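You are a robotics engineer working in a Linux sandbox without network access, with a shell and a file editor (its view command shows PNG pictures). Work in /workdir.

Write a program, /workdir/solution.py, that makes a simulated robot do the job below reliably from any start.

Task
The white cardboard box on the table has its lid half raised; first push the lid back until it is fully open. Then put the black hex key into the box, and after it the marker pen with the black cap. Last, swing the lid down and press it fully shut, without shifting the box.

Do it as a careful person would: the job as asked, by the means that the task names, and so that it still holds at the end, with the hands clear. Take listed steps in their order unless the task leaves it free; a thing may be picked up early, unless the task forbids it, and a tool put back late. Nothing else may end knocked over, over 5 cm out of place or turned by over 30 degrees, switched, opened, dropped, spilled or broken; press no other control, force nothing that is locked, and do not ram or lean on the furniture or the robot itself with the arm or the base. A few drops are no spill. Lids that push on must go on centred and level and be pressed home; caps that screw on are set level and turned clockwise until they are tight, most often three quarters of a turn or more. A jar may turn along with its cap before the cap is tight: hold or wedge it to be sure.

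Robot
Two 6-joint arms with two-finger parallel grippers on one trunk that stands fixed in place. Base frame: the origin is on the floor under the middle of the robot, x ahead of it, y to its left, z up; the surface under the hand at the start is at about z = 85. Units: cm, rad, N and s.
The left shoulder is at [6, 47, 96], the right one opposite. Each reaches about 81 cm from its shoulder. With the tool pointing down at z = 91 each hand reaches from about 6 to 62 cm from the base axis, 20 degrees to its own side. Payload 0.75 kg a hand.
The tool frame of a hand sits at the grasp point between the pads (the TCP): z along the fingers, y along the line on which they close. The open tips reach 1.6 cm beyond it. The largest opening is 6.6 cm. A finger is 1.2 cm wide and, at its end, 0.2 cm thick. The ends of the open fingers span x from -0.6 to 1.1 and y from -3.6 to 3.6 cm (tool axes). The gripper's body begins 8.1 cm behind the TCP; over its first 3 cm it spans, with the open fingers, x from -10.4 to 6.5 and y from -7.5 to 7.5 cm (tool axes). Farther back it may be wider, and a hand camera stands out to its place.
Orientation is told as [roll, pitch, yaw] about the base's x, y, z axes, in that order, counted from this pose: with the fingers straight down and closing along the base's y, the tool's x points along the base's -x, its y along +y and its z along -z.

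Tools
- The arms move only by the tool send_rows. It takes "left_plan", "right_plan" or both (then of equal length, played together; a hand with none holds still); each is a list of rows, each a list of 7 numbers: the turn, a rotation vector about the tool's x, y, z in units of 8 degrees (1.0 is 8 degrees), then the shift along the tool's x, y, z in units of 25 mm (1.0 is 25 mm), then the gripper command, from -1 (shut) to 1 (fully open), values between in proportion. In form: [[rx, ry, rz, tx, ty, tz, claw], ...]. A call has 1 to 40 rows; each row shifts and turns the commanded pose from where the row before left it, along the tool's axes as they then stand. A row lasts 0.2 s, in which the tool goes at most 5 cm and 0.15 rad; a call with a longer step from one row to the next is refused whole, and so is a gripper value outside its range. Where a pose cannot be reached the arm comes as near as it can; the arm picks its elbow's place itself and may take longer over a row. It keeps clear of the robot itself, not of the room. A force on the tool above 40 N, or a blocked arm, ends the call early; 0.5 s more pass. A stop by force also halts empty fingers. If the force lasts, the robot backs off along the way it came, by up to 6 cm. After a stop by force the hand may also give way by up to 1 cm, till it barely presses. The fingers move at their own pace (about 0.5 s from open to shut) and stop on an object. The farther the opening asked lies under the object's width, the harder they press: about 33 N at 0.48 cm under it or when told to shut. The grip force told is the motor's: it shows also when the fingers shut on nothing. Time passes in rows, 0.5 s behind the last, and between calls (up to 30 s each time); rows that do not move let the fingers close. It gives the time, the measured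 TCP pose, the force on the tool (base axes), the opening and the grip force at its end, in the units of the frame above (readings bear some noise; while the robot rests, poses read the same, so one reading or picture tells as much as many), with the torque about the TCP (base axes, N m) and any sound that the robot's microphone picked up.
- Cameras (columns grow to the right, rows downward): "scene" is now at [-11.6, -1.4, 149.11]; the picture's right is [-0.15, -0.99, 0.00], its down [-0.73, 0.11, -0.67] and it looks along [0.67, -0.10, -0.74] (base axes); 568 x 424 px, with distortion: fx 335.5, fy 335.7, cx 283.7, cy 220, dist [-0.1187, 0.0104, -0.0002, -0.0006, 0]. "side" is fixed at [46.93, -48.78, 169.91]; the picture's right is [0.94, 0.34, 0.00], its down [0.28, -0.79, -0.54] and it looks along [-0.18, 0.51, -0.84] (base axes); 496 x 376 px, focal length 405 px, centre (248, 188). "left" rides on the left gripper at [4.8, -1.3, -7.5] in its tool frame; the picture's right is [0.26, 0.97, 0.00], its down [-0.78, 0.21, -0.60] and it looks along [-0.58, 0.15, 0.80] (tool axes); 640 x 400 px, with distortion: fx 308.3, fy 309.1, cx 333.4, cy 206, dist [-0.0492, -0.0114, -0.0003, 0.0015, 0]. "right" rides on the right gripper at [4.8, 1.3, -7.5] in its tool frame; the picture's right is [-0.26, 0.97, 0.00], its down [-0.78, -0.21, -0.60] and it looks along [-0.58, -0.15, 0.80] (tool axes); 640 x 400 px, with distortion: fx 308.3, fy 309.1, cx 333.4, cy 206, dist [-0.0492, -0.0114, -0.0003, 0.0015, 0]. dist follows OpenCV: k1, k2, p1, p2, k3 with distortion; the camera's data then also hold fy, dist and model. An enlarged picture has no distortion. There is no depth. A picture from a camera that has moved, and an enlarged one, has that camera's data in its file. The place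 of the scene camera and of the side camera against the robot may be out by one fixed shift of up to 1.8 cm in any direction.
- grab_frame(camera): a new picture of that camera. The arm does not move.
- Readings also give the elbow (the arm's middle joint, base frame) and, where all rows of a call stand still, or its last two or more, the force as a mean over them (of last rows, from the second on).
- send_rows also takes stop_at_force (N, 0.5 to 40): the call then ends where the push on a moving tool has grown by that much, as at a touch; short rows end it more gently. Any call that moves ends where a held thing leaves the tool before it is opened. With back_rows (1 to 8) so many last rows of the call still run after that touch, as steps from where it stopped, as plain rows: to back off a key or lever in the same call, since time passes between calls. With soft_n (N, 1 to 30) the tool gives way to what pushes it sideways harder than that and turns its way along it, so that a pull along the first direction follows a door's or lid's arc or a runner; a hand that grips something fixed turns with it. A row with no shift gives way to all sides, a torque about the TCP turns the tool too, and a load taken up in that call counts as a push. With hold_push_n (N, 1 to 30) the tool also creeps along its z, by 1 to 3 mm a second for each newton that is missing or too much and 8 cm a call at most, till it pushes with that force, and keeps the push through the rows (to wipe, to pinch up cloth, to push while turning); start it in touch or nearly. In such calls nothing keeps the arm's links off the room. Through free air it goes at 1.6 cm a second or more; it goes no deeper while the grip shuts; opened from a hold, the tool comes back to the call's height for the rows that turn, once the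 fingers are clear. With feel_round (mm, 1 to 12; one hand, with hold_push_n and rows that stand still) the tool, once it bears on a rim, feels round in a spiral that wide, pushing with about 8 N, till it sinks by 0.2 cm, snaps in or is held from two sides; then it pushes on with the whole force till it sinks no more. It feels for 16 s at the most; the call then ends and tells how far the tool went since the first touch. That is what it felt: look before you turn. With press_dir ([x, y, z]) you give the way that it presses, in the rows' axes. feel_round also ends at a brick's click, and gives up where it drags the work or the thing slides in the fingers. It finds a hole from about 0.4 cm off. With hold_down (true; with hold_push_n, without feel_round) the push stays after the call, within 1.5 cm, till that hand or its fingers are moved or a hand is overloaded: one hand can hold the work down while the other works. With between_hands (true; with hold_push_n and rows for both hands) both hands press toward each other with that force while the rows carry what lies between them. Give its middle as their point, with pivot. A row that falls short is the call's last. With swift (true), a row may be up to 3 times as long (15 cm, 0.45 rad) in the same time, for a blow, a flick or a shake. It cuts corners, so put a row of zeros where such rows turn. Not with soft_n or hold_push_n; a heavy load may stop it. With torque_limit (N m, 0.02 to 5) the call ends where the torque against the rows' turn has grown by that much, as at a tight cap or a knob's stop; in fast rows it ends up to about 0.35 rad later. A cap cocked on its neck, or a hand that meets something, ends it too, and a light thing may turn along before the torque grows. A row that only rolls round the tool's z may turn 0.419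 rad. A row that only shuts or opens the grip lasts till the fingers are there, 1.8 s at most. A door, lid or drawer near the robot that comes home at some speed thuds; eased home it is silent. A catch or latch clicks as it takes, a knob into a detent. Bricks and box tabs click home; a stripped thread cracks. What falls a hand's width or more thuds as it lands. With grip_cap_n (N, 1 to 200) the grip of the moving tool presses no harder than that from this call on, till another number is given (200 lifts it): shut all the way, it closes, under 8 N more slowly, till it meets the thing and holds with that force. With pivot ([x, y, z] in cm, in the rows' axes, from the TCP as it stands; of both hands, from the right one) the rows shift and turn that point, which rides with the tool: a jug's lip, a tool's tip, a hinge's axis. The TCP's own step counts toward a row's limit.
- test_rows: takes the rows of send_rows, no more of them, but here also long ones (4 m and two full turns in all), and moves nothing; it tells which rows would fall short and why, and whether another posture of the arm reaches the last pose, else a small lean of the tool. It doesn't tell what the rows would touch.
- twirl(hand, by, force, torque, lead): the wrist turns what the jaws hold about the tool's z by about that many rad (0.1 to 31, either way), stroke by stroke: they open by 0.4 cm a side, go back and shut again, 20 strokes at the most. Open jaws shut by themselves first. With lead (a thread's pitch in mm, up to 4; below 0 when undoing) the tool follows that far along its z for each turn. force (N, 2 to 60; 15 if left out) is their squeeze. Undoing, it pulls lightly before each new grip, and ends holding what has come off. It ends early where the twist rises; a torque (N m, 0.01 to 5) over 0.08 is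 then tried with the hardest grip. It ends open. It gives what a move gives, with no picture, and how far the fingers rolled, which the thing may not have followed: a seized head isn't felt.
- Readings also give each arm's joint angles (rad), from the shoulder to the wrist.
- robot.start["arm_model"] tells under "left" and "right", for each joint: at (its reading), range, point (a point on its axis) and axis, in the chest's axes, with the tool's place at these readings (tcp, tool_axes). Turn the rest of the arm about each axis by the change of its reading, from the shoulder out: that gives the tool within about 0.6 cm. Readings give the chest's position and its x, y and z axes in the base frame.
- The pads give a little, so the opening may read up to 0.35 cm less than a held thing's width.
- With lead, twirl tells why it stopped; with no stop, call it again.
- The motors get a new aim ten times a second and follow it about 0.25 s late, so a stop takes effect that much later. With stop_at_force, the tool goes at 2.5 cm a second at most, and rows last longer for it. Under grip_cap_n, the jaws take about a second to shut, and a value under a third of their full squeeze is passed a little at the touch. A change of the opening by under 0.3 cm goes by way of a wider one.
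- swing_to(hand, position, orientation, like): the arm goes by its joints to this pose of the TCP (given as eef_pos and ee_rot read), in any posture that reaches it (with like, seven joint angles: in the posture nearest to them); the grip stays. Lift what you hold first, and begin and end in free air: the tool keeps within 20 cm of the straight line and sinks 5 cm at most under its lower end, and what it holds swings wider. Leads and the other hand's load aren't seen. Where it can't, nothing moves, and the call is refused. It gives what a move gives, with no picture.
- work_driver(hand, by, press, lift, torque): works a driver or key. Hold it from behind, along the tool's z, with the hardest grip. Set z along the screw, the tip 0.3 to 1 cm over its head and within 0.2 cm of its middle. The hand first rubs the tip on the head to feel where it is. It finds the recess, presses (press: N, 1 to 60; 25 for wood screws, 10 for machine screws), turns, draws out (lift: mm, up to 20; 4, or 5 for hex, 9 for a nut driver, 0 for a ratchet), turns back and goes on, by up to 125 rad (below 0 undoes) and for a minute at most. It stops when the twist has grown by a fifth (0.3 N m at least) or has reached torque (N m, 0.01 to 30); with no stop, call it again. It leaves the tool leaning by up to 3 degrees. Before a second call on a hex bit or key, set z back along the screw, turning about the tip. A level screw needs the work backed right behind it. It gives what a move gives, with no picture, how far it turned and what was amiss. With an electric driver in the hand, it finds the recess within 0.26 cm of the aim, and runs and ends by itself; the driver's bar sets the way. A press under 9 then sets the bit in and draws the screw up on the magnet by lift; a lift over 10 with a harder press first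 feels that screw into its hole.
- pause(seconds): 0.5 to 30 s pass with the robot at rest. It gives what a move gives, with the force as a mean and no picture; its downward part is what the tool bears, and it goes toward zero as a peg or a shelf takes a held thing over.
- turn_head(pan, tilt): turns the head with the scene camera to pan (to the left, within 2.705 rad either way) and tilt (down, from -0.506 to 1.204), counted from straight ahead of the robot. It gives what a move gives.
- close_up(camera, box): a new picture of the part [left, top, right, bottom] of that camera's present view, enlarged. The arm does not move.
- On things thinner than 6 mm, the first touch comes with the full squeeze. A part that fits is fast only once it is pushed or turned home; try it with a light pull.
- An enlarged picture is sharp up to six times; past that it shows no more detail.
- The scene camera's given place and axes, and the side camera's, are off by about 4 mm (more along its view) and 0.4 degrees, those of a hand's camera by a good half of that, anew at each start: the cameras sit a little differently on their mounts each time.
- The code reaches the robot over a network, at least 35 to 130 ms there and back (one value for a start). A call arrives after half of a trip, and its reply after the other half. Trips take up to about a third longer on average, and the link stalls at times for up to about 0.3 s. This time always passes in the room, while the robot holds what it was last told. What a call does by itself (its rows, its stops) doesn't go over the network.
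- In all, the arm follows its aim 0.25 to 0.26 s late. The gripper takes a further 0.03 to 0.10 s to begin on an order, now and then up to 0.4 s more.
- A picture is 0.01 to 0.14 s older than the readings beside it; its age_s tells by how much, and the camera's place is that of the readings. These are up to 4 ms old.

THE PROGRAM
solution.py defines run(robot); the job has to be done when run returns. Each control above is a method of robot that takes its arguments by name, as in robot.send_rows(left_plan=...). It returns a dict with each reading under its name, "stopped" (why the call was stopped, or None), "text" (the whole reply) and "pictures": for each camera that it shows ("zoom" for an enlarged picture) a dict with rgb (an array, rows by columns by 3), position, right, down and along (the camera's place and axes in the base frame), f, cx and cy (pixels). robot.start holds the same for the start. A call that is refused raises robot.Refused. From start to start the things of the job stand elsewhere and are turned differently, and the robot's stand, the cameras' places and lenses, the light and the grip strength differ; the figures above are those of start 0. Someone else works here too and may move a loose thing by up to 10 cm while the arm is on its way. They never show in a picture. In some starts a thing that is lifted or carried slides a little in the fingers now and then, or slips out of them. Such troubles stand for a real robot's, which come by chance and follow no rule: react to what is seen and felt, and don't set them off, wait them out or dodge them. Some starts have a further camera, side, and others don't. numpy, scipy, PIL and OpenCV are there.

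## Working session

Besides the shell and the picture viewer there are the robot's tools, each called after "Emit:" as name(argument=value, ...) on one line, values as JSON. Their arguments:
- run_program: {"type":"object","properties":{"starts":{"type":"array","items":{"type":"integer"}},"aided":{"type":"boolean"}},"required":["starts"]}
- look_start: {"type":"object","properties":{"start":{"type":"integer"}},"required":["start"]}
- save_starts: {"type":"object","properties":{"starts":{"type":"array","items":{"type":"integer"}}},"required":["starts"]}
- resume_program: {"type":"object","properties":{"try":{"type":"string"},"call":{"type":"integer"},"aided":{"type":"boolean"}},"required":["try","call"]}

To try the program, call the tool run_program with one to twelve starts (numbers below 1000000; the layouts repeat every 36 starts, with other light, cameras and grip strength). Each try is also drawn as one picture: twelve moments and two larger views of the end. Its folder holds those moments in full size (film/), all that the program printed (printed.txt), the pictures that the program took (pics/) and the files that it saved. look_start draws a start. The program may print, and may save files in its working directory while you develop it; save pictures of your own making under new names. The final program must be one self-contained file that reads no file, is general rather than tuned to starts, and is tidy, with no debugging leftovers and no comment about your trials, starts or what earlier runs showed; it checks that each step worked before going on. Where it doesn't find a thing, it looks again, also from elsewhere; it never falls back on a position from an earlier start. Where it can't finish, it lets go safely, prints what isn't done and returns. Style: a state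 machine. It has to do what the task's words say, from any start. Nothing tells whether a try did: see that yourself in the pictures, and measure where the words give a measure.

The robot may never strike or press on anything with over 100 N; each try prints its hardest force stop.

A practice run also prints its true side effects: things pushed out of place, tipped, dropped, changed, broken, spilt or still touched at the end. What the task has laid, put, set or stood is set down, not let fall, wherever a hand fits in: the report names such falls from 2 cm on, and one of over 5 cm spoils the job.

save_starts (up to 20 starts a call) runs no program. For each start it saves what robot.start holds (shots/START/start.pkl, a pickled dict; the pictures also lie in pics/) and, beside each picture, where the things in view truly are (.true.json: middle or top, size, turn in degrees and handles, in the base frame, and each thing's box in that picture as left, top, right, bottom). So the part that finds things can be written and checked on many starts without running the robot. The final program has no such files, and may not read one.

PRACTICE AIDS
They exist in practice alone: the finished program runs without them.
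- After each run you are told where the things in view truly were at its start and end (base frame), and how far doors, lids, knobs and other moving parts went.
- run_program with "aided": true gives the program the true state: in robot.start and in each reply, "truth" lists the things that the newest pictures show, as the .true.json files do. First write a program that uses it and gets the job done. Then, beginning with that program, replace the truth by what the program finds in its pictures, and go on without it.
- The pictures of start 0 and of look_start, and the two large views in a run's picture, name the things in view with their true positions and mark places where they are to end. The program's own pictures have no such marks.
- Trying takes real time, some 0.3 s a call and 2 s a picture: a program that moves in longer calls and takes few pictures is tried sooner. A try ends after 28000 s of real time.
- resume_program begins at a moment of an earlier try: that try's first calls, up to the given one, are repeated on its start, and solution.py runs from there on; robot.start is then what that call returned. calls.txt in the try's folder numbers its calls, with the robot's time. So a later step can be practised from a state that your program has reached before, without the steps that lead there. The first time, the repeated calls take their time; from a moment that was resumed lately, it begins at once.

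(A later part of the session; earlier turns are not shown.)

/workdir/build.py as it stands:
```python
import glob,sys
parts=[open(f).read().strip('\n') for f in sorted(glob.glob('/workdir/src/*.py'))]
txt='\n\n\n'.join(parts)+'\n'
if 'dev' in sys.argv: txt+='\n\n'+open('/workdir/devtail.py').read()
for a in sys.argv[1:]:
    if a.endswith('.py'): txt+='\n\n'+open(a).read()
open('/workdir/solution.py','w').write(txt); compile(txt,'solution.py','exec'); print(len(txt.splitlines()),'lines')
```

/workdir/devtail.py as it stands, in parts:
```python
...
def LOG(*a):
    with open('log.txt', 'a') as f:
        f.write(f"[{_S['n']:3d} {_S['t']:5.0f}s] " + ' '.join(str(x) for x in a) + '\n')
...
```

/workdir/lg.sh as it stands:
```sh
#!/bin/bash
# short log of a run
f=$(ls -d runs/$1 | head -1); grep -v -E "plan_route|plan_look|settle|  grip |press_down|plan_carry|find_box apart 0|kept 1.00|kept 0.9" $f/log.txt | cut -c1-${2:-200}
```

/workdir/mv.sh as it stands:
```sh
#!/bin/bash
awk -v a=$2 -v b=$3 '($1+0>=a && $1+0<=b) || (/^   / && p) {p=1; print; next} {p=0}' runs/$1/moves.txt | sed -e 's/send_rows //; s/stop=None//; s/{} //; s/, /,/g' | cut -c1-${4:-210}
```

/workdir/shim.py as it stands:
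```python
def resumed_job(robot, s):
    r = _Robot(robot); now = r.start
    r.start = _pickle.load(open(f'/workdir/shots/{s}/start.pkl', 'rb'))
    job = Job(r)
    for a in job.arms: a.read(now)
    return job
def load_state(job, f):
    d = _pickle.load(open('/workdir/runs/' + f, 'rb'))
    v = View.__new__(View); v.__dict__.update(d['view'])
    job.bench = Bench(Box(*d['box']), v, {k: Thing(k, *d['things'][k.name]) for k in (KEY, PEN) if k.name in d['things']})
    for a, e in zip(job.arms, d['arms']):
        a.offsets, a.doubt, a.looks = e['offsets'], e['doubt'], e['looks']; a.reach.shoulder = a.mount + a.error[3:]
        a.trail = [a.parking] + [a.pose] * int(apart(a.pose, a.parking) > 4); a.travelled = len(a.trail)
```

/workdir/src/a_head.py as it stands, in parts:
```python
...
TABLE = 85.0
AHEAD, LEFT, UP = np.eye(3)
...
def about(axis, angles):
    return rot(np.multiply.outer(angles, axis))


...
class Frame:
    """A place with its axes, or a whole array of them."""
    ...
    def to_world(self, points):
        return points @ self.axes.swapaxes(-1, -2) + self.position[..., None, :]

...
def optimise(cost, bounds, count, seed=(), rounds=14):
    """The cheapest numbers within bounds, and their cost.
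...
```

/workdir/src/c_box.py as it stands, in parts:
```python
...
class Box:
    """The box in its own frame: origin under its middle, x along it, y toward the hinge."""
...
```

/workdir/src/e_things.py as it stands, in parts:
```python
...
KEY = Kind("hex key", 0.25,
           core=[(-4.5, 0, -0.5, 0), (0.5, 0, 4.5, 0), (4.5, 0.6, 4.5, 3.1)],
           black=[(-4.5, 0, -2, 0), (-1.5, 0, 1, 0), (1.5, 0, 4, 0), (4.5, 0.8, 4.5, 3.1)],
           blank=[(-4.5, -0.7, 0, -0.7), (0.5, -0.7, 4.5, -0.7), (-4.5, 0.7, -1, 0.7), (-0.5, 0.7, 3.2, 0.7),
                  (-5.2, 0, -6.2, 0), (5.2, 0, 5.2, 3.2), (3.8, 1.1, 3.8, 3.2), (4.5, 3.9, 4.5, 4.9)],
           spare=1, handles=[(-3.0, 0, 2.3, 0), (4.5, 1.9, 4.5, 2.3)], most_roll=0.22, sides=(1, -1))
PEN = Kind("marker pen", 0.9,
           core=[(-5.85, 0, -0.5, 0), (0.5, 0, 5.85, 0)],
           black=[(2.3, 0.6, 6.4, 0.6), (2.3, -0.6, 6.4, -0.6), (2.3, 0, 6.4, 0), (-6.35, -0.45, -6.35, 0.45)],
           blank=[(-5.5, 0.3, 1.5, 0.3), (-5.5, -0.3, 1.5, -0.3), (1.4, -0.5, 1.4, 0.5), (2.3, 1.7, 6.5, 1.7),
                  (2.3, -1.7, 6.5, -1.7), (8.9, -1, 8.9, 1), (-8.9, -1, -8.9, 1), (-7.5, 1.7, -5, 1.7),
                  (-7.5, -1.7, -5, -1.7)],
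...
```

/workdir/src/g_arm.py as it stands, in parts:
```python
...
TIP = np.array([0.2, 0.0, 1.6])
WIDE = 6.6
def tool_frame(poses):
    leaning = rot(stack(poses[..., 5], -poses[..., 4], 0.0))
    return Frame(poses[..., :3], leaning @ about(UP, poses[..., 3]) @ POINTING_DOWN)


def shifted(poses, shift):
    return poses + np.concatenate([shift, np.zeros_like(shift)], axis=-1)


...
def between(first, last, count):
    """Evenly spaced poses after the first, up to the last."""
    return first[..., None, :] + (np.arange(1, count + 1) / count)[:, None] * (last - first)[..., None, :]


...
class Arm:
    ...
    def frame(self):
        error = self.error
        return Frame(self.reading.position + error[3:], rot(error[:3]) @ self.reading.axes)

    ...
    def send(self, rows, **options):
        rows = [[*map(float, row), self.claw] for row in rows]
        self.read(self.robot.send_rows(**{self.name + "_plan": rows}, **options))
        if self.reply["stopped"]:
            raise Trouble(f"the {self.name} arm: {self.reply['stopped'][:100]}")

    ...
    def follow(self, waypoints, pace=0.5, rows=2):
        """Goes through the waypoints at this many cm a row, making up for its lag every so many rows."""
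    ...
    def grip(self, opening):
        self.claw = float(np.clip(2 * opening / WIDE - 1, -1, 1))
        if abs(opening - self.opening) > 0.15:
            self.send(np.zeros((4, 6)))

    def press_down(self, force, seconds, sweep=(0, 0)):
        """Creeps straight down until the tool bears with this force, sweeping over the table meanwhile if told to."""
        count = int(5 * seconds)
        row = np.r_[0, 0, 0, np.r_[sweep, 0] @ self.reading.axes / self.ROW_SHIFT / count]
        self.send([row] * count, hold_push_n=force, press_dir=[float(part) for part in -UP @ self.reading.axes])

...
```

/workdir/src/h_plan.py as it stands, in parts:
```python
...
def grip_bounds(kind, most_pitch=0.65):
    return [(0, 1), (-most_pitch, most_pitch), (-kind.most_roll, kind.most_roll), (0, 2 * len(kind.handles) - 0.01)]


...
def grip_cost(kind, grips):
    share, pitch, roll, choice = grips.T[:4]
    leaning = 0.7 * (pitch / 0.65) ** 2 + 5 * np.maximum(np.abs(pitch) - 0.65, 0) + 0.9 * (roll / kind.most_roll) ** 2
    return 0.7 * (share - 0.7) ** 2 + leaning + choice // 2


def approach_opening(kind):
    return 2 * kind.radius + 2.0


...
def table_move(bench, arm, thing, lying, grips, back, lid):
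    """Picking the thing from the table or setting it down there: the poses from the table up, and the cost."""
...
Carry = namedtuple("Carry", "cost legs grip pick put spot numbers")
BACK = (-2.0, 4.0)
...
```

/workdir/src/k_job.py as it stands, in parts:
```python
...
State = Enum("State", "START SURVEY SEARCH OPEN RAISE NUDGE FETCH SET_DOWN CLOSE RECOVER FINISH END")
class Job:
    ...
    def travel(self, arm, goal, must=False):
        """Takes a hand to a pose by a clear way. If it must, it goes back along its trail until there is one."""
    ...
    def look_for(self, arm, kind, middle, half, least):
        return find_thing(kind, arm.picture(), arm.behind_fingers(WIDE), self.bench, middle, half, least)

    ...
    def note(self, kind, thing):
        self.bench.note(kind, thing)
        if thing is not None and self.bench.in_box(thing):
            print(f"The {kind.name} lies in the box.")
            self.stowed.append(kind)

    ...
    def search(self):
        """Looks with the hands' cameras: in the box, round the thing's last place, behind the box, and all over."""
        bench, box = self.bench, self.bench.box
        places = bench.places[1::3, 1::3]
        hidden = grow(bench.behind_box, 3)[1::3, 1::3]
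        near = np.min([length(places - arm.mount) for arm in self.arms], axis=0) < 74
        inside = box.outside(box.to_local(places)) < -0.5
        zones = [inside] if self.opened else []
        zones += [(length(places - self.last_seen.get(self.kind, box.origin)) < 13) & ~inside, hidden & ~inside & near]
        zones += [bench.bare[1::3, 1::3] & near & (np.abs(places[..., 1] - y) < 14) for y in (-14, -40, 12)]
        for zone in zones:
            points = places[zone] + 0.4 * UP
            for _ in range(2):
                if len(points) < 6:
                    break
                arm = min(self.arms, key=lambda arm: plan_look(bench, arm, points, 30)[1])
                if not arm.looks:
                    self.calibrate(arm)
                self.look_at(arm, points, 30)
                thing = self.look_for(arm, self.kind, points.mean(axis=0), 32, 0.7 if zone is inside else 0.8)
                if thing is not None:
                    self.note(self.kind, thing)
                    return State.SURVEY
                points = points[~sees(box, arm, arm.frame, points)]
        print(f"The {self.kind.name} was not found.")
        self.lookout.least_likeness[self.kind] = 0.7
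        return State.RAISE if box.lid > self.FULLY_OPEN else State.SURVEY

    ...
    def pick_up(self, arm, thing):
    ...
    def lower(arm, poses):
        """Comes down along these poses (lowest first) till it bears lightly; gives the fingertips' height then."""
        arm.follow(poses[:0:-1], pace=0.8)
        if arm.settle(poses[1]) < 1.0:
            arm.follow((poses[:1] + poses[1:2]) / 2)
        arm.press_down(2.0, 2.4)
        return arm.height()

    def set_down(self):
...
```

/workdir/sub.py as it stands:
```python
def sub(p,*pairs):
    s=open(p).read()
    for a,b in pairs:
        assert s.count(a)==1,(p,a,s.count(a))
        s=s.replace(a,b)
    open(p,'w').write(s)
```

```bash
cd /workdir; grep -v -E "plan_route|plan_look|find_box apart 0|kept " runs/043_start306/log.txt | cut -c1-170 | sed -n 1,60p; grep hold_push runs/043_start306/moves.txt | head -9 | sed -e 's/ pen=.*//; s/ stop=None//; s/send_rows //' | cut -c1-220
```

```text
[  0   234s] survey ========== cpu 0
[  2   234s]   measure_box box [48.55 -3.68] yaw 352.3 lid 149.6 | err [ 0.25 -1.98] 0.3 true lid 150.0 q 0.79 seen 0.99 (0.8s)
[  3   234s]   find marker pen [ 39.95 -40.36] yaw 234 side 1 sc 0.96 | err [ 0.35 -1.76] 2 z 85.9 (0.7s)
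[  5   234s]   find None (2.0s)
[  5   234s] next_action marker pen [ 39.95 -40.36] yaw 234 side 1 sc 0.96 | err [ 0.35 -1.76] 2 z 85.9
[  5   234s] search ========== cpu 6
[ 13   251s]   grip 6.6 -> 6.58 (0.0s)
[ 14   251s]   look_for hex key [ 51.26 -11.  ] yaw 184 side -1 sc 0.80 | err [ 0.58 -1.35] 1 z 86.5 (0.4s)
[ 14   251s] survey ========== cpu 11
[ 23   264s]   measure_box box [48.55 -3.69] yaw 352.2 lid 149.7 | err [ 0.25 -1.99] 0.2 true lid 150.0 q 0.80 seen 0.99 (0.6s)
[ 24   264s]   find marker pen [ 39.94 -40.4 ] yaw 234 side 1 sc 0.95 | err [ 0.34 -1.8 ] 2 z 85.9 (0.6s)
[ 26   264s]   find None (1.7s)
[ 26   264s] next_action marker pen [ 39.94 -40.4 ] yaw 234 side 1 sc 0.95 | err [ 0.34 -1.8 ] 2 z 85.9 ; hex key [ 51.26 -11.  ] yaw 184 side -1 sc 0.80 | err [ 0.58 -1.
[ 26   264s]   plan_carry r cost 15.18 grip [0.39 0.27 0.06 0.75] (1.9s)
[ 26   264s]   plan_carry l cost 40.33 grip [ 0.84  0.74 -0.08  3.5 ] (1.8s)
[ 26   264s]   plan_carry rr cost 14.15 grip [0.38 0.31 0.05 1.43] (2.7s)
[ 26   264s]   plan_carry lr cost 37.21 grip [ 0.87  0.74 -0.08  3.6 ] (2.6s)
[ 26   264s]   plan_carry rl cost 16.80 grip [ 0.   -0.65 -0.06  3.67] (2.7s)
[ 26   264s]   plan_carry ll cost 36.48 grip [ 0.91  0.68 -0.09  3.77] (2.7s)
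[ 26   264s]   plan hex key lid 150 None (14.4s)
[ 26   264s]   plan_carry r'r cost 13.50 grip [0.36 0.27 0.05 0.13] (2.7s)
[ 26   264s]   plan_carry l'r cost 56.48 grip [0.94 0.89 0.05 3.52] (2.8s)
[ 26   264s]   plan_carry r'l cost 16.36 grip [ 0.08 -0.65 -0.14  2.71] (3.4s)
[ 26   264s]   plan_carry l'l cost 56.90 grip [0.87 0.9  0.03 3.19] (3.1s)
[ 26   264s]   plan_carry l'r'r cost 56.87 grip [0.41 0.9  0.09 3.68] (3.4s)
[ 26   264s]   plan hex key lid 85 None (15.5s)
[ 26   264s] fetch ========== cpu 46
[ 26   264s] nudge ========== cpu 46
[ 26   264s]   plan_nudge left cost 36.27 [48.2  -8.21 86.68 -1.2   0.41 -0.52] [ 31.38 -13.93] (1.6s)
[ 26   264s]   plan_nudge right cost 2.09 [ 48.52 -10.67  86.72   2.99   0.     0.49] [ 32.33 -11.93] (1.6s)
[ 38   317s]   grip 6.6 -> 6.58 (0.0s)
[ 39   317s]   learn right saw [2.63 0.41 0.26] [-0.02 -0.72 -0.28] sd [0.2  0.25 0.17] [0.1  0.06 0.05] total [-1.84  1.85 -0.27] [ 0.49 -2.28  0.  ] (0.0s)
[ 39   317s]   calibrate q 0.67 seen 0.87 (11.5s)
[ 45   329s]   grip 6.6 -> 6.58 (0.0s)
[ 46   329s]   look_for hex key [ 50.94 -10.85] yaw 183 side -1 sc 0.79 | err [ 0.26 -1.2 ] -0 z 86.5 (0.2s)
[ 46   329s]   plan_nudge right cost 2.46 [ 48.24 -10.44  86.73   2.99  -0.01   0.48] [ 31.38 -11.26] (3.1s)
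[ 47   337s]   grip 0.0 -> 0.0 (0.0s)
[ 61   360s]   settle off 0.15 (0.0s)
[ 65   366s]   settle off 0.09 (0.0s)
[ 66   367s] press_down [ 48.39 -10.61  87.36   2.99  -0.     0.49]
[ 67   370s]   press_down [ 48.65 -10.42  86.68   2.99   0.01   0.5 ] tipz 0.26 F [3.1, 0.1, 6.2] (0.0s)
[ 67   370s]   height right 0.15 (0.0s)
[ 67   370s] press_down [ 48.65 -10.42  86.68   2.99   0.01   0.5 ]
[ 68   372s]   press_down [ 46.73 -10.86  86.68   2.97   0.03   0.5 ] tipz 0.26 F [19.8, 8.4, 6.3] (0.0s)
[ 68   372s] press_down [ 46.73 -10.86  86.68   2.97   0.03   0.5 ]
[ 69   374s]   press_down [ 43.7  -10.88  86.68   2.97   0.03   0.5 ] tipz 0.26 F [19.9, 6.1, 5.0] (0.0s)
[ 69   374s] press_down [ 43.7  -10.88  86.68   2.97   0.03   0.5 ]
[ 70   376s]   press_down [ 41.03 -10.73  86.66   2.97   0.03   0.5 ] tipz 0.24 F [19.6, 7.7, 5.3] (0.0s)
[ 70   376s] press_down [ 41.03 -10.73  86.66   2.97   0.03   0.5 ]
[ 71   377s]   press_down [ 38.53 -10.76  86.67   2.98   0.03   0.5 ] tipz 0.25 F [18.0, 6.0, 5.2] (0.0s)
[ 71   377s] press_down [ 38.53 -10.76  86.67   2.98   0.03   0.5 ]
[ 72   379s]   press_down [ 36.15 -10.96  86.67   2.98   0.03   0.5 ] tipz 0.25 F [16.9, 8.4, 4.2] (0.0s)
[ 72   379s] press_down [ 36.15 -10.96  86.67   2.98   0.03   0.5 ]
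[ 73   381s]   press_down [ 33.92 -11.15  86.68   2.98   0.04   0.5 ] tipz 0.27 F [15.9, 7.7, 5.2] (0.0s)
[ 73   381s] press_down [ 33.92 -11.15  86.68   2.98   0.04   0.5 ]
[ 74   383s]   press_down [ 31.26 -11.22  86.68   2.97   0.03   0.49] tipz 0.26 F [16.6, 8.1, 5.3] (0.0s)
[ 79   388s] survey ========== cpu 88
[ 93   406s]   measure_box box [48.54 -3.66] yaw 352.2 lid 149.9 | err [ 0.24 -1.96] 0.2 true lid 150.0 q 0.81 seen 0.99 (0.9s)
[ 94   406s]   find marker pen [ 39.93 -40.36] yaw 234 side 1 sc 0.96 | err [ 0.33 -1.76] 2 z 85.9 (0.8s)
[ 95   406s]   find hex key [ 34.34 -11.13] yaw 210 side -1 sc 1.00 | err [ 0.26 -1.99] 0 z 85.2 (0.7s)
67 370.1 right rows=12 {'hold_push_n': 2.0} p=[48.16, -8.14, 86.68] r=[-0.518, -0.031, 3.002] F=[3.1, 0.1, 6.2] o=0.0 g=16.7 lid=150.0 box=[48.3, -1.7, 89.3] key=[50.6, -8.1, 86.5]
68 371.9 right rows=6 {'hold_push_n': 1.0} p=[46.24, -8.58, 86.68] r=[-0.52, -0.024, 2.985] F=[19.8, 8.4, 6.3] o=0.0 g=17.2 lid=150.0 box=[48.3, -1.7, 89.3] key=[49.6, -7.9, 85.4]
69 373.7 right rows=6 {'hold_push_n': 1.0} p=[43.21, -8.6, 86.68] r=[-0.52, -0.021, 2.983] F=[19.9, 6.1, 5.0] o=0.0 g=16.0 lid=150.0 box=[48.3, -1.7, 89.3] key=[47.0, -7.7, 85.3]
70 375.5 right rows=6 {'hold_push_n': 1.0} p=[40.54, -8.45, 86.66] r=[-0.522, -0.021, 2.983] F=[19.6, 7.7, 5.3] o=0.0 g=16.7 lid=150.0 box=[48.3, -1.7, 89.3] key=[44.4, -7.5, 85.2]
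71 377.3 right rows=6 {'hold_push_n': 1.0} p=[38.04, -8.48, 86.67] r=[-0.522, -0.021, 2.985] F=[18.0, 6.0, 5.2] o=0.0 g=16.7 lid=150.0 box=[48.3, -1.7, 89.3] key=[41.8, -7.4, 85.2]
72 379.1 right rows=6 {'hold_push_n': 1.0} p=[35.66, -8.68, 86.67] r=[-0.524, -0.021, 2.986] F=[16.9, 8.4, 4.2] o=0.0 g=16.6 lid=150.0 box=[48.3, -1.7, 89.3] key=[39.4, -7.4, 85.2]
73 380.9 right rows=6 {'hold_push_n': 1.0} p=[33.43, -8.87, 86.68] r=[-0.525, -0.017, 2.984] F=[15.9, 7.7, 5.2] o=0.0 g=16.3 lid=150.0 box=[48.3, -1.7, 89.3] key=[37.1, -7.4, 85.2]
74 382.6 right rows=6 {'hold_push_n': 1.0} p=[30.77, -8.94, 86.68] r=[-0.524, -0.021, 2.984] F=[16.6, 8.1, 5.3] o=0.0 g=17.3 lid=150.0 box=[48.3, -1.7, 89.3] key=[34.4, -7.3, 85.2]
137 484.1 right rows=12 {'hold_push_n': 2.0} p=[32.1, -9.4, 86.76] r=[-0.007, 0.337, -2.601] F=[-0.6, 1.9, 5.0] o=2.53 g=0.1 lid=150.0 box=[48.3, -1.7, 89.3] key=[33.3, -7.8, 85.2]
```

```bash
cd /workdir; python - <<'E'
from sub import sub
sub('src/k_job.py',
("""                thing = self.look_for(arm, self.kind, points.mean(axis=0), 32, 0.7 if zone is inside else 0.8)
""","""                least = 0.7 if zone is inside else min(self.lookout.least_likeness[self.kind] + 0.04, 0.8)
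                thing = self.look_for(arm, self.kind, points.mean(axis=0), 32, least)
"""))
E
ls runs/042_start307/*.pkl; sed -n '270,278p' runs/042_start307/calls.txt
cat > x9.py <<'E'
def run(robot):
    job = resumed_job(robot, 307 % 36)
    load_state(job, '042_start307/bench_276.pkl')
    job.opened = True; job.stowed = [KEY]; job.start = lambda: State.SURVEY
    arm, box, pen = job.arms[1], job.bench.box, job.bench.things[PEN]
    def pose(tip, yaw):
        t = np.r_[0, 0, 0, yaw, 0.0, 0.4]; t[:3] = tip - tool_frame(t).axes @ TIP; return t
    yaw = box.yaw + np.pi / 2
    a = pose(np.r_[pen.frame.position[:2] + (0, -6), TABLE + 0.3], yaw)
    mid = pose(box.to_world([(0, -14, 0.3)])[0], yaw)
    b = pose(box.to_world([(0, -5.52 - 1.8 - 0.7, 0.3)])[0], yaw)
    down = np.array([shifted(a, h * UP) for h in (0, 1.1, 2.2, 3.3, 4.5)])
    arm.grip(5.0); job.travel(arm, down[-1]); job.lower(arm, down)
    for p in np.vstack([between(a, mid, 8), between(mid, b, 4)]): arm.press_down(1.0, 1.6, p[:2] - arm.pose[:2])
    arm.follow(shifted(b, np.array([0, -3, 5.]))[None]); arm.trail = [arm.parking, arm.pose]; arm.travelled = 2
    job.last_seen[PEN] = np.r_[arm.pose[:2], TABLE]; job.bench.note(PEN, None)
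    old = job.next_action
    job.next_action = lambda: State.FINISH if PEN in job.stowed else old()
    job.run()
E
python build.py dev shim.py x9.py
```

```text
runs/042_start307/bench_012.pkl
runs/042_start307/bench_101.pkl
runs/042_start307/bench_276.pkl
runs/042_start307/bench_450.pkl
runs/042_start307/bench_554.pkl
runs/042_start307/bench_597.pkl
270 377.6 s send_rows
271 379.2 s send_rows
272 380.7 s send_rows
273 381.7 s send_rows
274 381.7 s grab_frame
275 383.7 s close_up
276 384.9 s close_up
277 398.6 s send_rows
278 400.1 s send_rows
2179 lines
```

Emit:
resume_program(try="042_start307", call=273, aided=true)

```text
start 307: the program ran to its end; ended at 701 s after 229 calls; force stops 0; side effects: none; picture: runs/044_start307/film.png
truly, at the start (base frame, cm): box lid middle [49.2, 6.7, 99.7], turned to 74.9 degrees (shut 0.0, open 150.0); hex key middle [47.0, -18.6, 85.2], turned -125.0 degrees; toy box middle [49.7, 2.8, 89.3], turned 7.0 degrees; marker pen middle [46.0, -35.7, 85.9], turned 33.0 degrees; car roof middle [45.4, 49.9, 93.3], turned -91.0 degrees; front right wheel middle [39.6, 53.7, 87.8], turned to 0.1 degrees (shut 0.0, open 360.0); toy car middle [44.1, 49.9, 90.4], turned -91.0 degrees; front left wheel middle [39.4, 46.3, 87.8], turned to 0.1 degrees (shut 0.0, open 360.0); rear right wheel middle [49.5, 53.5, 89.4], turned to 0.1 degrees (shut 0.0, open 360.0); rear left wheel middle [49.3, 46.2, 89.4], turned to 0.1 degrees (shut 0.0, open 360.0); front right wheel middle [55.8, 53.5, 90.5], turned to 0.3 degrees (shut 0.0, open 360.0); car roof middle [48.2, 36.1, 93.3], turned -90.0 degrees; front left wheel middle [55.6, 46.1, 90.5], turned to 0.3 degrees (shut 0.0, open 360.0); car roof middle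 [61.5, 49.7, 95.9], turned -91.0 degrees; toy car middle [46.9, 36.1, 90.4], turned -90.0 degrees; toy car middle [60.2, 49.7, 93.0], turned -91.0 degrees
truly, at the end (base frame, cm): box lid middle [48.4, 13.6, 96.9], turned to 150.0 degrees (shut 0.0, open 150.0); hex key middle [47.0, 1.4, 85.6], turned -157.0 degrees; toy box middle [49.7, 2.8, 89.3], turned 7.0 degrees; marker pen middle [47.9, 5.3, 86.2], turned 22.0 degrees; car roof middle [45.4, 49.9, 93.3], turned -91.0 degrees; front left wheel middle [39.4, 46.3, 87.8], turned to 0.1 degrees (shut 0.0, open 360.0); front right wheel middle [39.6, 53.7, 87.8], turned to 0.1 degrees (shut 0.0, open 360.0); toy car middle [44.1, 49.9, 90.4], turned -91.0 degrees; car roof middle [48.2, 36.1, 93.3], turned -90.0 degrees; rear left wheel middle [49.3, 46.2, 89.4], turned to 0.1 degrees (shut 0.0, open 360.0); toy car middle [46.9, 36.1, 90.4], turned -90.0 degrees; front left wheel middle [42.3, 32.5, 87.8], turned to 0.1 degrees (shut 0.0, open 360.0); rear right wheel middle [49.5, 53.5, 89.4], turned to 0.1 degrees (shut 0.0, open 360.0); front left wheel middle [55.6, 46.1, 90.5], turned to 0.3 degrees (shut 0.0, open 360.0); front right wheel middle [55.8, 53.5, 90.5], turned to 0.3 degrees (shut 0.0, open 360.0); rear left wheel middle [52.2, 32.4, 89.4], turned to 0.1 degrees (shut 0.0, open 360.0)
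truly, parts that move: box lid turns from 0 (shut) to 150 (open) degrees: 74.9 at the start, 74.9 to 150 on the way, 150 at the end; front right wheel turns from 0 (shut) to 360 (open) degrees: 0.1 at the start, 0.1 to 0.1 on the way, 0.1 at the end; front left wheel turns from 0 (shut) to 360 (open) degrees: 0.1 at the start, 0.1 to 0.1 on the way, 0.1 at the end; rear right wheel turns from 0 (shut) to 360 (open) degrees: 0.1 at the start, 0 to 0.1 on the way, 0.1 at the end; rear left wheel turns from 0 (shut) to 360 (open) degrees: 0.1 at the start, 0 to 0.1 on the way, 0.1 at the end; front right wheel turns from 0 (shut) to 360 (open) degrees: 0.3 at the start, 0.3 to 0.3 on the way, 0.3 at the end; front left wheel turns from 0 (shut) to 360 (open) degrees: 0.3 at the start, 0.3 to 0.3 on the way, 0.3 at the end; front left wheel turns from 0 (shut) to 360 (open) degrees: 0.1 at the start, 0.1 to 0.1 on the way, 0.1 at the end
The marker pen lies in the box.
Not done: pressing the lid shut.
```

```bash
cd /workdir; bash lg.sh 044_start307 170 | head -40; grep hold_push runs/044_start307/moves.txt | sed -n '12,24p' | sed -e 's/ key=.* pen/ pen/; s/ stop=None//; s/send_rows //; s/ F=\[[^]]*\]//; s/ r=\[[^]]*\]//' | cut -c1-220
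```

```text
[ 18   404s]   height right -0.16 (0.0s)
[ 37   438s] survey ========== cpu 1
[ 50   453s]   measure_box box [51.01  1.6 ] yaw 6.6 lid 150.1 | err [ 1.31 -1.2 ] -0.4 true lid 150.0 q 0.85 seen 1.00 (0.7s)
[ 51   453s]   find marker pen [ 45.52 -22.22] yaw 66 side 1 sc 0.94 | err [ 1.12 -1.12] 1 z 85.8 (0.6s)
[ 51   453s] next_action marker pen [ 45.52 -22.22] yaw 66 side 1 sc 0.94 | err [ 1.12 -1.12] 1 z 85.8
[ 51   453s]   plan marker pen lid 150 r cost 3.44 grip [ 0.79  0.45 -0.1   0.12] spot [49.56  2.3 ] (17.9s)
[ 51   453s] fetch ========== cpu 23
[ 66   496s]   learn right saw [-0.3  -0.41 -0.04] [-0.09  0.08 -0.45] sd [0.28 0.2  0.15] [0.09 0.12 0.07] total [0.69 1.91 0.93] [ 0.97 -1.3   0.  ] (0.0s)
[ 66   496s]   calibrate q 0.71 seen 0.96 (7.4s)
[ 83   523s]   look_for marker pen [ 45.9  -22.69] yaw 64 side 1 sc 0.98 | err [ 1.5  -1.59] -1 z 85.8 (0.1s)
[105   559s]   find_again marker pen [ 45.22 -22.35] yaw 64 side 1 sc 0.97 | err [ 0.82 -1.25] -1 z 85.8 (0.0s)
[105   559s]   line_up [-0.67  0.33  0.    0.  ] (0.1s)
[112   569s]   height right -0.29 (0.0s)
[116   574s]   watch_load marks 4567 (0.0s)
[120   578s] set_down ========== cpu 66
[128   589s]   kept 0.89 0.75
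[131   592s]   kept 0.89 0.74
[143   604s]   kept 0.89 0.67
[146   608s]   kept 0.89 0.65
[158   620s]   kept 0.88 0.67
[161   623s]   kept 0.88 0.67
[164   626s]   kept 0.88 0.67
[167   629s]   kept 0.88 0.69
[217   685s]   look_for marker pen [49.13  4.67] yaw 21 side 1 sc 0.94 | err [ 1.23 -0.63] -1 z 86.2 (0.2s)
[217   685s] PRINT The marker pen lies in the box.
[217   685s] survey ========== cpu 113
[229   700s]   measure_box box [51.01  1.59] yaw 6.6 lid 150.1 | err [ 1.31 -1.21] -0.4 true lid 150.0 q 0.84 seen 0.98 (0.6s)
[229   700s] finish ========== cpu 116
[229   700s] recover ========== cpu 116
[229   700s] PRINT Not done: pressing the lid shut.
29 428.2 right rows=8 {'hold_push_n': 1.0} p=[50.86, -6.85, 86.54] o=4.99 g=0.2 lid=150.0 box=[49.7, 2.8, 89.3] pen=[44.4, -21.1, 85.8]
30 430.3 right rows=8 {'hold_push_n': 1.0} p=[50.77, -5.36, 86.57] o=4.99 g=0.5 lid=150.0 box=[49.7, 2.8, 89.3] pen=[44.4, -21.1, 85.8]
112 569.2 right rows=12 {'hold_push_n': 2.0} p=[43.47, -23.08, 86.5] o=3.81 g=0.0 lid=150.0 box=[49.7, 2.8, 89.3] pen=[44.4, -21.1, 85.8]
114 572.3 right rows=5 {'hold_push_n': 2.0} p=[43.41, -22.99, 86.38] o=2.51 g=0.4 lid=150.0 box=[49.7, 2.8, 89.3] pen=[44.4, -21.1, 85.8]
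```

```bash
cd /workdir; cat > x9.py <<'E'
def run(robot):
    job = resumed_job(robot, 307 % 36)
    load_state(job, '042_start307/bench_276.pkl')
    job.opened = True; job.stowed = [KEY]; job.start = lambda: State.SURVEY; job.kind = PEN
    arm, bench = job.arms[1], job.bench
    box, pen = bench.box, bench.things[PEN]
    lying = Frame(box.to_world([(-1, -5.52 - 6, 0.9)])[0], about(UP, box.yaw))
    def rate(n):
        pick, c1 = table_move(bench, arm, pen, pen.frame, n[:, :4], n[:, 4], Box.OPEN)
        put, c2 = table_move(bench, arm, pen, lying, n[:, :4], n[:, 4], Box.OPEN)
        return c1 + c2 + grip_cost(PEN, n), pick, put
    n, c = optimise(lambda p: rate(p)[0], grip_bounds(PEN) + [BACK], 1600)
    _, pick, put = rate(n[None]); LOG('staging', c)
    job.carry = Carry(c, [(arm, Box.OPEN)] * 2, n[:4], pick[0], put[0], None, n)
    arm.grip(approach_opening(PEN)); job.travel(arm, pick[0, -1]); job.pick_up(arm, pen); job.set_down()
    def pose(tip, yaw):
        t = np.r_[0, 0, 0, yaw, 0.0, 0.4]; t[:3] = tip - tool_frame(t).axes @ TIP; return t
    yaw = box.yaw + np.pi / 2
    a = pose(box.to_world([(-1, -15, 0.3)])[0], yaw)
    b = pose(box.to_world([(-1, -5.52 - 1.8 - 0.55, 0.3)])[0], yaw)
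    down = np.array([shifted(a, h * UP) for h in (0, 1.1, 2.2, 3.3, 4.5)])
    job.travel(arm, down[-1]); arm.grip(WIDE); job.lower(arm, down)
    for p in between(a, b, 6): arm.press_down(1.0, 1.6, p[:2] - arm.pose[:2])
    arm.follow(shifted(b, np.array([0, -3, 5.]))[None]); arm.trail = [arm.parking, arm.pose]; arm.travelled = 2
    job.last_seen[PEN] = np.r_[arm.pose[:2], TABLE]; job.bench.note(PEN, None); job.hints = {}
    old = job.next_action
    job.next_action = lambda: State.FINISH if PEN in job.stowed else old()
    job.run()
E
python build.py dev shim.py x9.py
```

```text
2188 lines
```

Emit:
resume_program(try="042_start307", call=273, aided=true)

```text
start 307: the program ran to its end; ended at 1971 s after 1003 calls; force stops 0; side effects: none; picture: runs/045_start307/film.png
truly, at the start (base frame, cm): box lid middle [49.2, 6.7, 99.7], turned to 74.9 degrees (shut 0.0, open 150.0); hex key middle [47.0, -18.6, 85.2], turned -125.0 degrees; toy box middle [49.7, 2.8, 89.3], turned 7.0 degrees; marker pen middle [46.0, -35.7, 85.9], turned 33.0 degrees; car roof middle [45.4, 49.9, 93.3], turned -91.0 degrees; front right wheel middle [39.6, 53.7, 87.8], turned to 0.1 degrees (shut 0.0, open 360.0); toy car middle [44.1, 49.9, 90.4], turned -91.0 degrees; front left wheel middle [39.4, 46.3, 87.8], turned to 0.1 degrees (shut 0.0, open 360.0); rear right wheel middle [49.5, 53.5, 89.4], turned to 0.1 degrees (shut 0.0, open 360.0); rear left wheel middle [49.3, 46.2, 89.4], turned to 0.1 degrees (shut 0.0, open 360.0); front right wheel middle [55.8, 53.5, 90.5], turned to 0.3 degrees (shut 0.0, open 360.0); car roof middle [48.2, 36.1, 93.3], turned -90.0 degrees; front left wheel middle [55.6, 46.1, 90.5], turned to 0.3 degrees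 (shut 0.0, open 360.0); car roof middle [61.5, 49.7, 95.9], turned -91.0 degrees; toy car middle [46.9, 36.1, 90.4], turned -90.0 degrees; toy car middle [60.2, 49.7, 93.0], turned -91.0 degrees
truly, at the end (base frame, cm): box lid middle [48.4, 13.6, 96.9], turned to 150.0 degrees (shut 0.0, open 150.0); hex key middle [49.9, 1.3, 85.6], turned -163.0 degrees; toy box middle [49.7, 2.8, 89.3], turned 7.0 degrees; marker pen middle [61.2, -2.5, 85.8], turned 33.0 degrees; car roof middle [45.4, 49.9, 93.3], turned -91.0 degrees; front left wheel middle [39.4, 46.3, 87.8], turned to 0.1 degrees (shut 0.0, open 360.0); toy car middle [44.1, 49.9, 90.4], turned -91.0 degrees; car roof middle [48.2, 36.1, 93.3], turned -90.0 degrees; roof screw middle [48.8, 36.1, 93.5], turned -90.0 degrees; rear left wheel middle [49.3, 46.2, 89.4], turned to 0.1 degrees (shut 0.0, open 360.0); toy car middle [46.9, 36.1, 90.4], turned -90.0 degrees; front left wheel middle [42.3, 32.5, 87.8], turned to 0.1 degrees (shut 0.0, open 360.0); front left wheel middle [55.6, 46.1, 90.5], turned to 0.3 degrees (shut 0.0, open 360.0); rear left wheel middle [52.2, 32.4, 89.4], turned to 0.1 degrees (shut 0.0, open 360.0); car roof middle [61.5, 49.7, 95.9], turned -91.0 degrees; roof screw middle [62.2, 49.7, 96.1], turned -91.0 degrees
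truly, parts that move: box lid turns from 0 (shut) to 150 (open) degrees: 74.9 at the start, 74.9 to 150 on the way, 150 at the end; front right wheel turns from 0 (shut) to 360 (open) degrees: 0.1 at the start, 0.1 to 0.1 on the way, 0.1 at the end; front left wheel turns from 0 (shut) to 360 (open) degrees: 0.1 at the start, 0.1 to 0.1 on the way, 0.1 at the end; rear right wheel turns from 0 (shut) to 360 (open) degrees: 0.1 at the start, 0 to 0.1 on the way, 0 at the end; rear left wheel turns from 0 (shut) to 360 (open) degrees: 0.1 at the start, 0 to 0.1 on the way, 0.1 at the end; front right wheel turns from 0 (shut) to 360 (open) degrees: 0.3 at the start, 0.3 to 0.3 on the way, 0.3 at the end; front left wheel turns from 0 (shut) to 360 (open) degrees: 0.3 at the start, 0.3 to 0.3 on the way, 0.3 at the end; front right wheel turns from 0 (shut) to 360 (open) degrees: 0.1 at the start, 0 to 0.1 on the way, 0 at the end
The marker pen was not found.
No way found to move what looks like the marker pen.
The marker pen cannot be picked up as planned.
NUDGE: the marker pen is not where it was
Giving up after too many tries at SEARCH.
Not done: putting the marker pen into the box, pressing the lid shut.
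```

```bash
cd /workdir; bash lg.sh 045_start307 170 | grep -v "kept" | head -50; grep hold_push runs/045_start307/moves.txt | sed -n '8,24p' | sed -e 's/ key=.* pen/ pen/; s/ stop=None//; s/send_rows //; s/ F=\[[^]]*\]//; s/ r=\[[^]]*\]//' | cut -c1-220
```

```text
[  0   382s] staging 0.37236073511602397
[ 15   402s]   height right -0.21 (0.0s)
[ 19   407s]   watch_load marks 2247 (0.1s)
[ 23   411s] set_down ========== cpu 2
[ 54   444s]   height right 0.07 (0.0s)
[ 88   494s]   height right -0.29 (0.0s)
[101   515s] survey ========== cpu 32
[114   530s]   measure_box box [51.    1.63] yaw 6.8 lid 150.1 | err [ 1.3  -1.27] -0.2 true lid 150.0 q 0.85 seen 0.97 (0.8s)
[116   530s]   find None (1.7s)
[116   530s] next_action 
[116   530s] search ========== cpu 38
[125   547s]   learn left saw [-0.35  0.85 -0.05] [ 0.98 -0.89 -0.38] sd [0.24 0.21 0.1 ] [0.08 0.08 0.04] total [-0.31  0.79 -0.03] [ 0.95 -0.88  0.  ] (0.0s)
[125   547s]   calibrate q 0.76 seen 0.86 (7.4s)
[132   560s]   look_for None (0.4s)
[145   580s]   look_for None (0.2s)
[157   598s]   look_for None (0.2s)
[176   628s]   look_for marker pen [50.53 -4.87] yaw 8 side 1 sc 0.96 | err [ 1.23 -1.27] 1 z 85.8 (0.2s)
[176   628s] survey ========== cpu 73
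[187   644s]   measure_box box [51.01  1.62] yaw 6.8 lid 150.1 | err [ 1.31 -1.28] -0.2 true lid 150.0 q 0.83 seen 0.97 (0.6s)
[189   644s]   find None (1.3s)
[189   644s] next_action marker pen [50.53 -4.87] yaw 8 side 1 sc 0.96 | err [ 1.23 -1.27] 1 z 85.8
[189   644s]   plan marker pen lid 150 None (15.1s)
[189   644s]   plan marker pen lid 85 None (13.2s)
[189   644s] fetch ========== cpu 106
[189   644s] nudge ========== cpu 106
[189   644s]   plan_nudge left cost 32.26 [46.49 -2.31 86.5  -2.15  0.65 -0.27] [47.19 -7.1 ] (1.4s)
[189   644s]   plan_nudge right cost 3.00 [58.68 -4.94 86.56  1.86  0.29  0.71] [45.99 -9.26] (1.6s)
[199   688s]   learn right saw [-0.12 -0.1   0.15] [0.08 0.28 0.45] sd [0.18 0.21 0.18] [0.1  0.06 0.08] total [2.97 0.39 0.19] [ 1.02 -1.12  0.  ] (0.0s)
[199   688s]   calibrate q 0.77 seen 0.87 (7.2s)
[212   709s]   look_for marker pen [49.84 -4.83] yaw 6 side 1 sc 0.96 | err [ 0.54 -1.23] -1 z 85.8 (0.1s)
[212   709s]   plan_nudge right cost 2.72 [57.96 -5.35 86.66  1.82  0.29  0.6 ] [45.45 -7.37] (1.6s)
[237   748s]   height right -0.42 (0.0s)
[249   767s] survey ========== cpu 143
[263   782s]   measure_box box [50.99  1.63] yaw 6.8 lid 150.0 | err [ 1.29 -1.27] -0.2 true lid 150.0 q 0.84 seen 0.97 (0.6s)
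[265   782s]   find None (1.2s)
[265   782s] next_action 
[265   782s] search ========== cpu 147
[276   801s]   look_for None (0.3s)
[290   825s]   look_for marker pen [50.44 -5.28] yaw 9 side 1 sc 0.95 | err [ 1.14 -1.68] 2 z 85.8 (0.2s)
[290   825s] survey ========== cpu 157
[297   833s]   measure_box box [51.    1.63] yaw 6.8 lid 150.1 | err [ 1.3  -1.27] -0.2 true lid 150.0 q 0.85 seen 0.97 (0.6s)
[299   833s]   find None (1.2s)
[299   833s] next_action marker pen [50.44 -5.28] yaw 9 side 1 sc 0.95 | err [ 1.14 -1.68] 2 z 85.8
[299   833s]   plan marker pen lid 150 None (13.5s)
[299   833s]   plan marker pen lid 85 None (12.5s)
[299   833s] fetch ========== cpu 187
[299   833s] nudge ========== cpu 187
[299   833s]   plan_nudge left cost 30.31 [40.82 -6.44 86.55 -0.31  0.8  -0.09] [45.61 -7.46] (1.5s)
[299   833s]   plan_nudge right cost 2.99 [41.58 -6.89 86.72  3.    0.09  0.46] [50.42 -8.43] (1.5s)
[312   883s]   learn right saw [0.5  0.02 0.13] [ 0.12 -0.42  0.08] sd [0.19 0.23 0.16] [0.1  0.06 0.06] total [2.62 0.68 0.26] [ 1.09 -1.38  0.  ] (0.0s)
92 503.1 right rows=8 {'hold_push_n': 1.0} p=[50.08, -7.77, 86.66] o=6.56 g=0.0 lid=150.0 box=[49.7, 2.8, 89.3] pen=[49.7, -5.8, 85.9]
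93 505.2 right rows=8 {'hold_push_n': 1.0} p=[49.23, -5.81, 86.65] o=6.56 g=0.1 lid=150.0 box=[49.7, 2.8, 89.3] pen=[49.3, -4.1, 85.8]
94 507.4 right rows=8 {'hold_push_n': 1.0} p=[49.62, -5.34, 86.62] o=6.6 g=1.2 lid=150.0 box=[49.7, 2.8, 89.3] pen=[49.3, -3.6, 85.8]
237 748.3 right rows=12 {'hold_push_n': 2.0} p=[57.08, -4.28, 86.23] o=0.0 g=23.4 lid=150.0 box=[49.7, 2.9, 89.3] pen=[49.3, -3.6, 85.8]
238 750.2 right rows=6 {'hold_push_n': 1.0} p=[55.99, -4.73, 86.27] o=0.0 g=23.1 lid=150.0 box=[49.7, 2.9, 89.3] pen=[49.3, -3.6, 85.8]
239 751.9 right rows=6 {'hold_push_n': 1.0} p=[53.73, -5.2, 86.32] o=0.0 g=23.2 lid=150.0 box=[49.7, 2.9, 89.3] pen=[49.3, -3.6, 85.8]
240 753.7 right rows=6 {'hold_push_n': 1.0} p=[51.8, -5.25, 86.33] o=0.0 g=23.4 lid=150.0 box=[49.7, 2.9, 89.3] pen=[49.3, -3.6, 85.8]
241 755.4 right rows=6 {'hold_push_n': 1.0} p=[49.75, -5.3, 86.37] o=0.0 g=22.6 lid=150.0 box=[49.7, 2.9, 89.3] pen=[49.3, -3.6, 85.8]
242 757.1 right rows=6 {'hold_push_n': 1.0} p=[47.92, -5.49, 86.38] o=0.0 g=22.7 lid=150.0 box=[49.7, 2.9, 89.3] pen=[49.3, -3.6, 85.8]
243 758.9 right rows=6 {'hold_push_n': 1.0} p=[46.08, -5.83, 86.41] o=0.0 g=23.3 lid=150.0 box=[49.7, 2.9, 89.3] pen=[49.3, -3.6, 85.8]
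244 760.6 right rows=6 {'hold_push_n': 1.0} p=[44.48, -6.14, 86.42] o=0.0 g=22.9 lid=150.0 box=[49.7, 2.9, 89.3] pen=[49.3, -3.6, 85.8]
340 929.0 right rows=12 {'hold_push_n': 2.0} p=[40.76, -4.93, 86.22] o=0.0 g=23.7 lid=150.0 box=[49.7, 2.9, 89.3] pen=[49.3, -3.6, 85.8]
341 930.8 right rows=6 {'hold_push_n': 1.0} p=[40.8, -5.09, 86.2] o=0.0 g=23.6 lid=150.0 box=[49.7, 2.9, 89.3] pen=[49.3, -3.6, 85.8]
342 932.5 right rows=6 {'hold_push_n': 1.0} p=[42.93, -5.83, 86.16] o=0.0 g=23.8 lid=150.0 box=[49.7, 2.9, 89.3] pen=[50.7, -3.6, 85.8]
343 934.2 right rows=6 {'hold_push_n': 1.0} p=[44.25, -6.18, 86.16] o=0.0 g=23.6 lid=150.0 box=[49.7, 2.9, 89.3] pen=[50.7, -3.6, 85.8]
344 936.0 right rows=6 {'hold_push_n': 1.0} p=[45.49, -6.44, 86.15] o=0.0 g=24.4 lid=150.0 box=[49.7, 2.9, 89.3] pen=[50.7, -3.6, 85.8]
345 937.8 right rows=6 {'hold_push_n': 1.0} p=[46.72, -6.63, 86.14] o=0.0 g=23.2 lid=150.0 box=[49.7, 2.9, 89.3] pen=[50.7, -3.6, 85.8]
```

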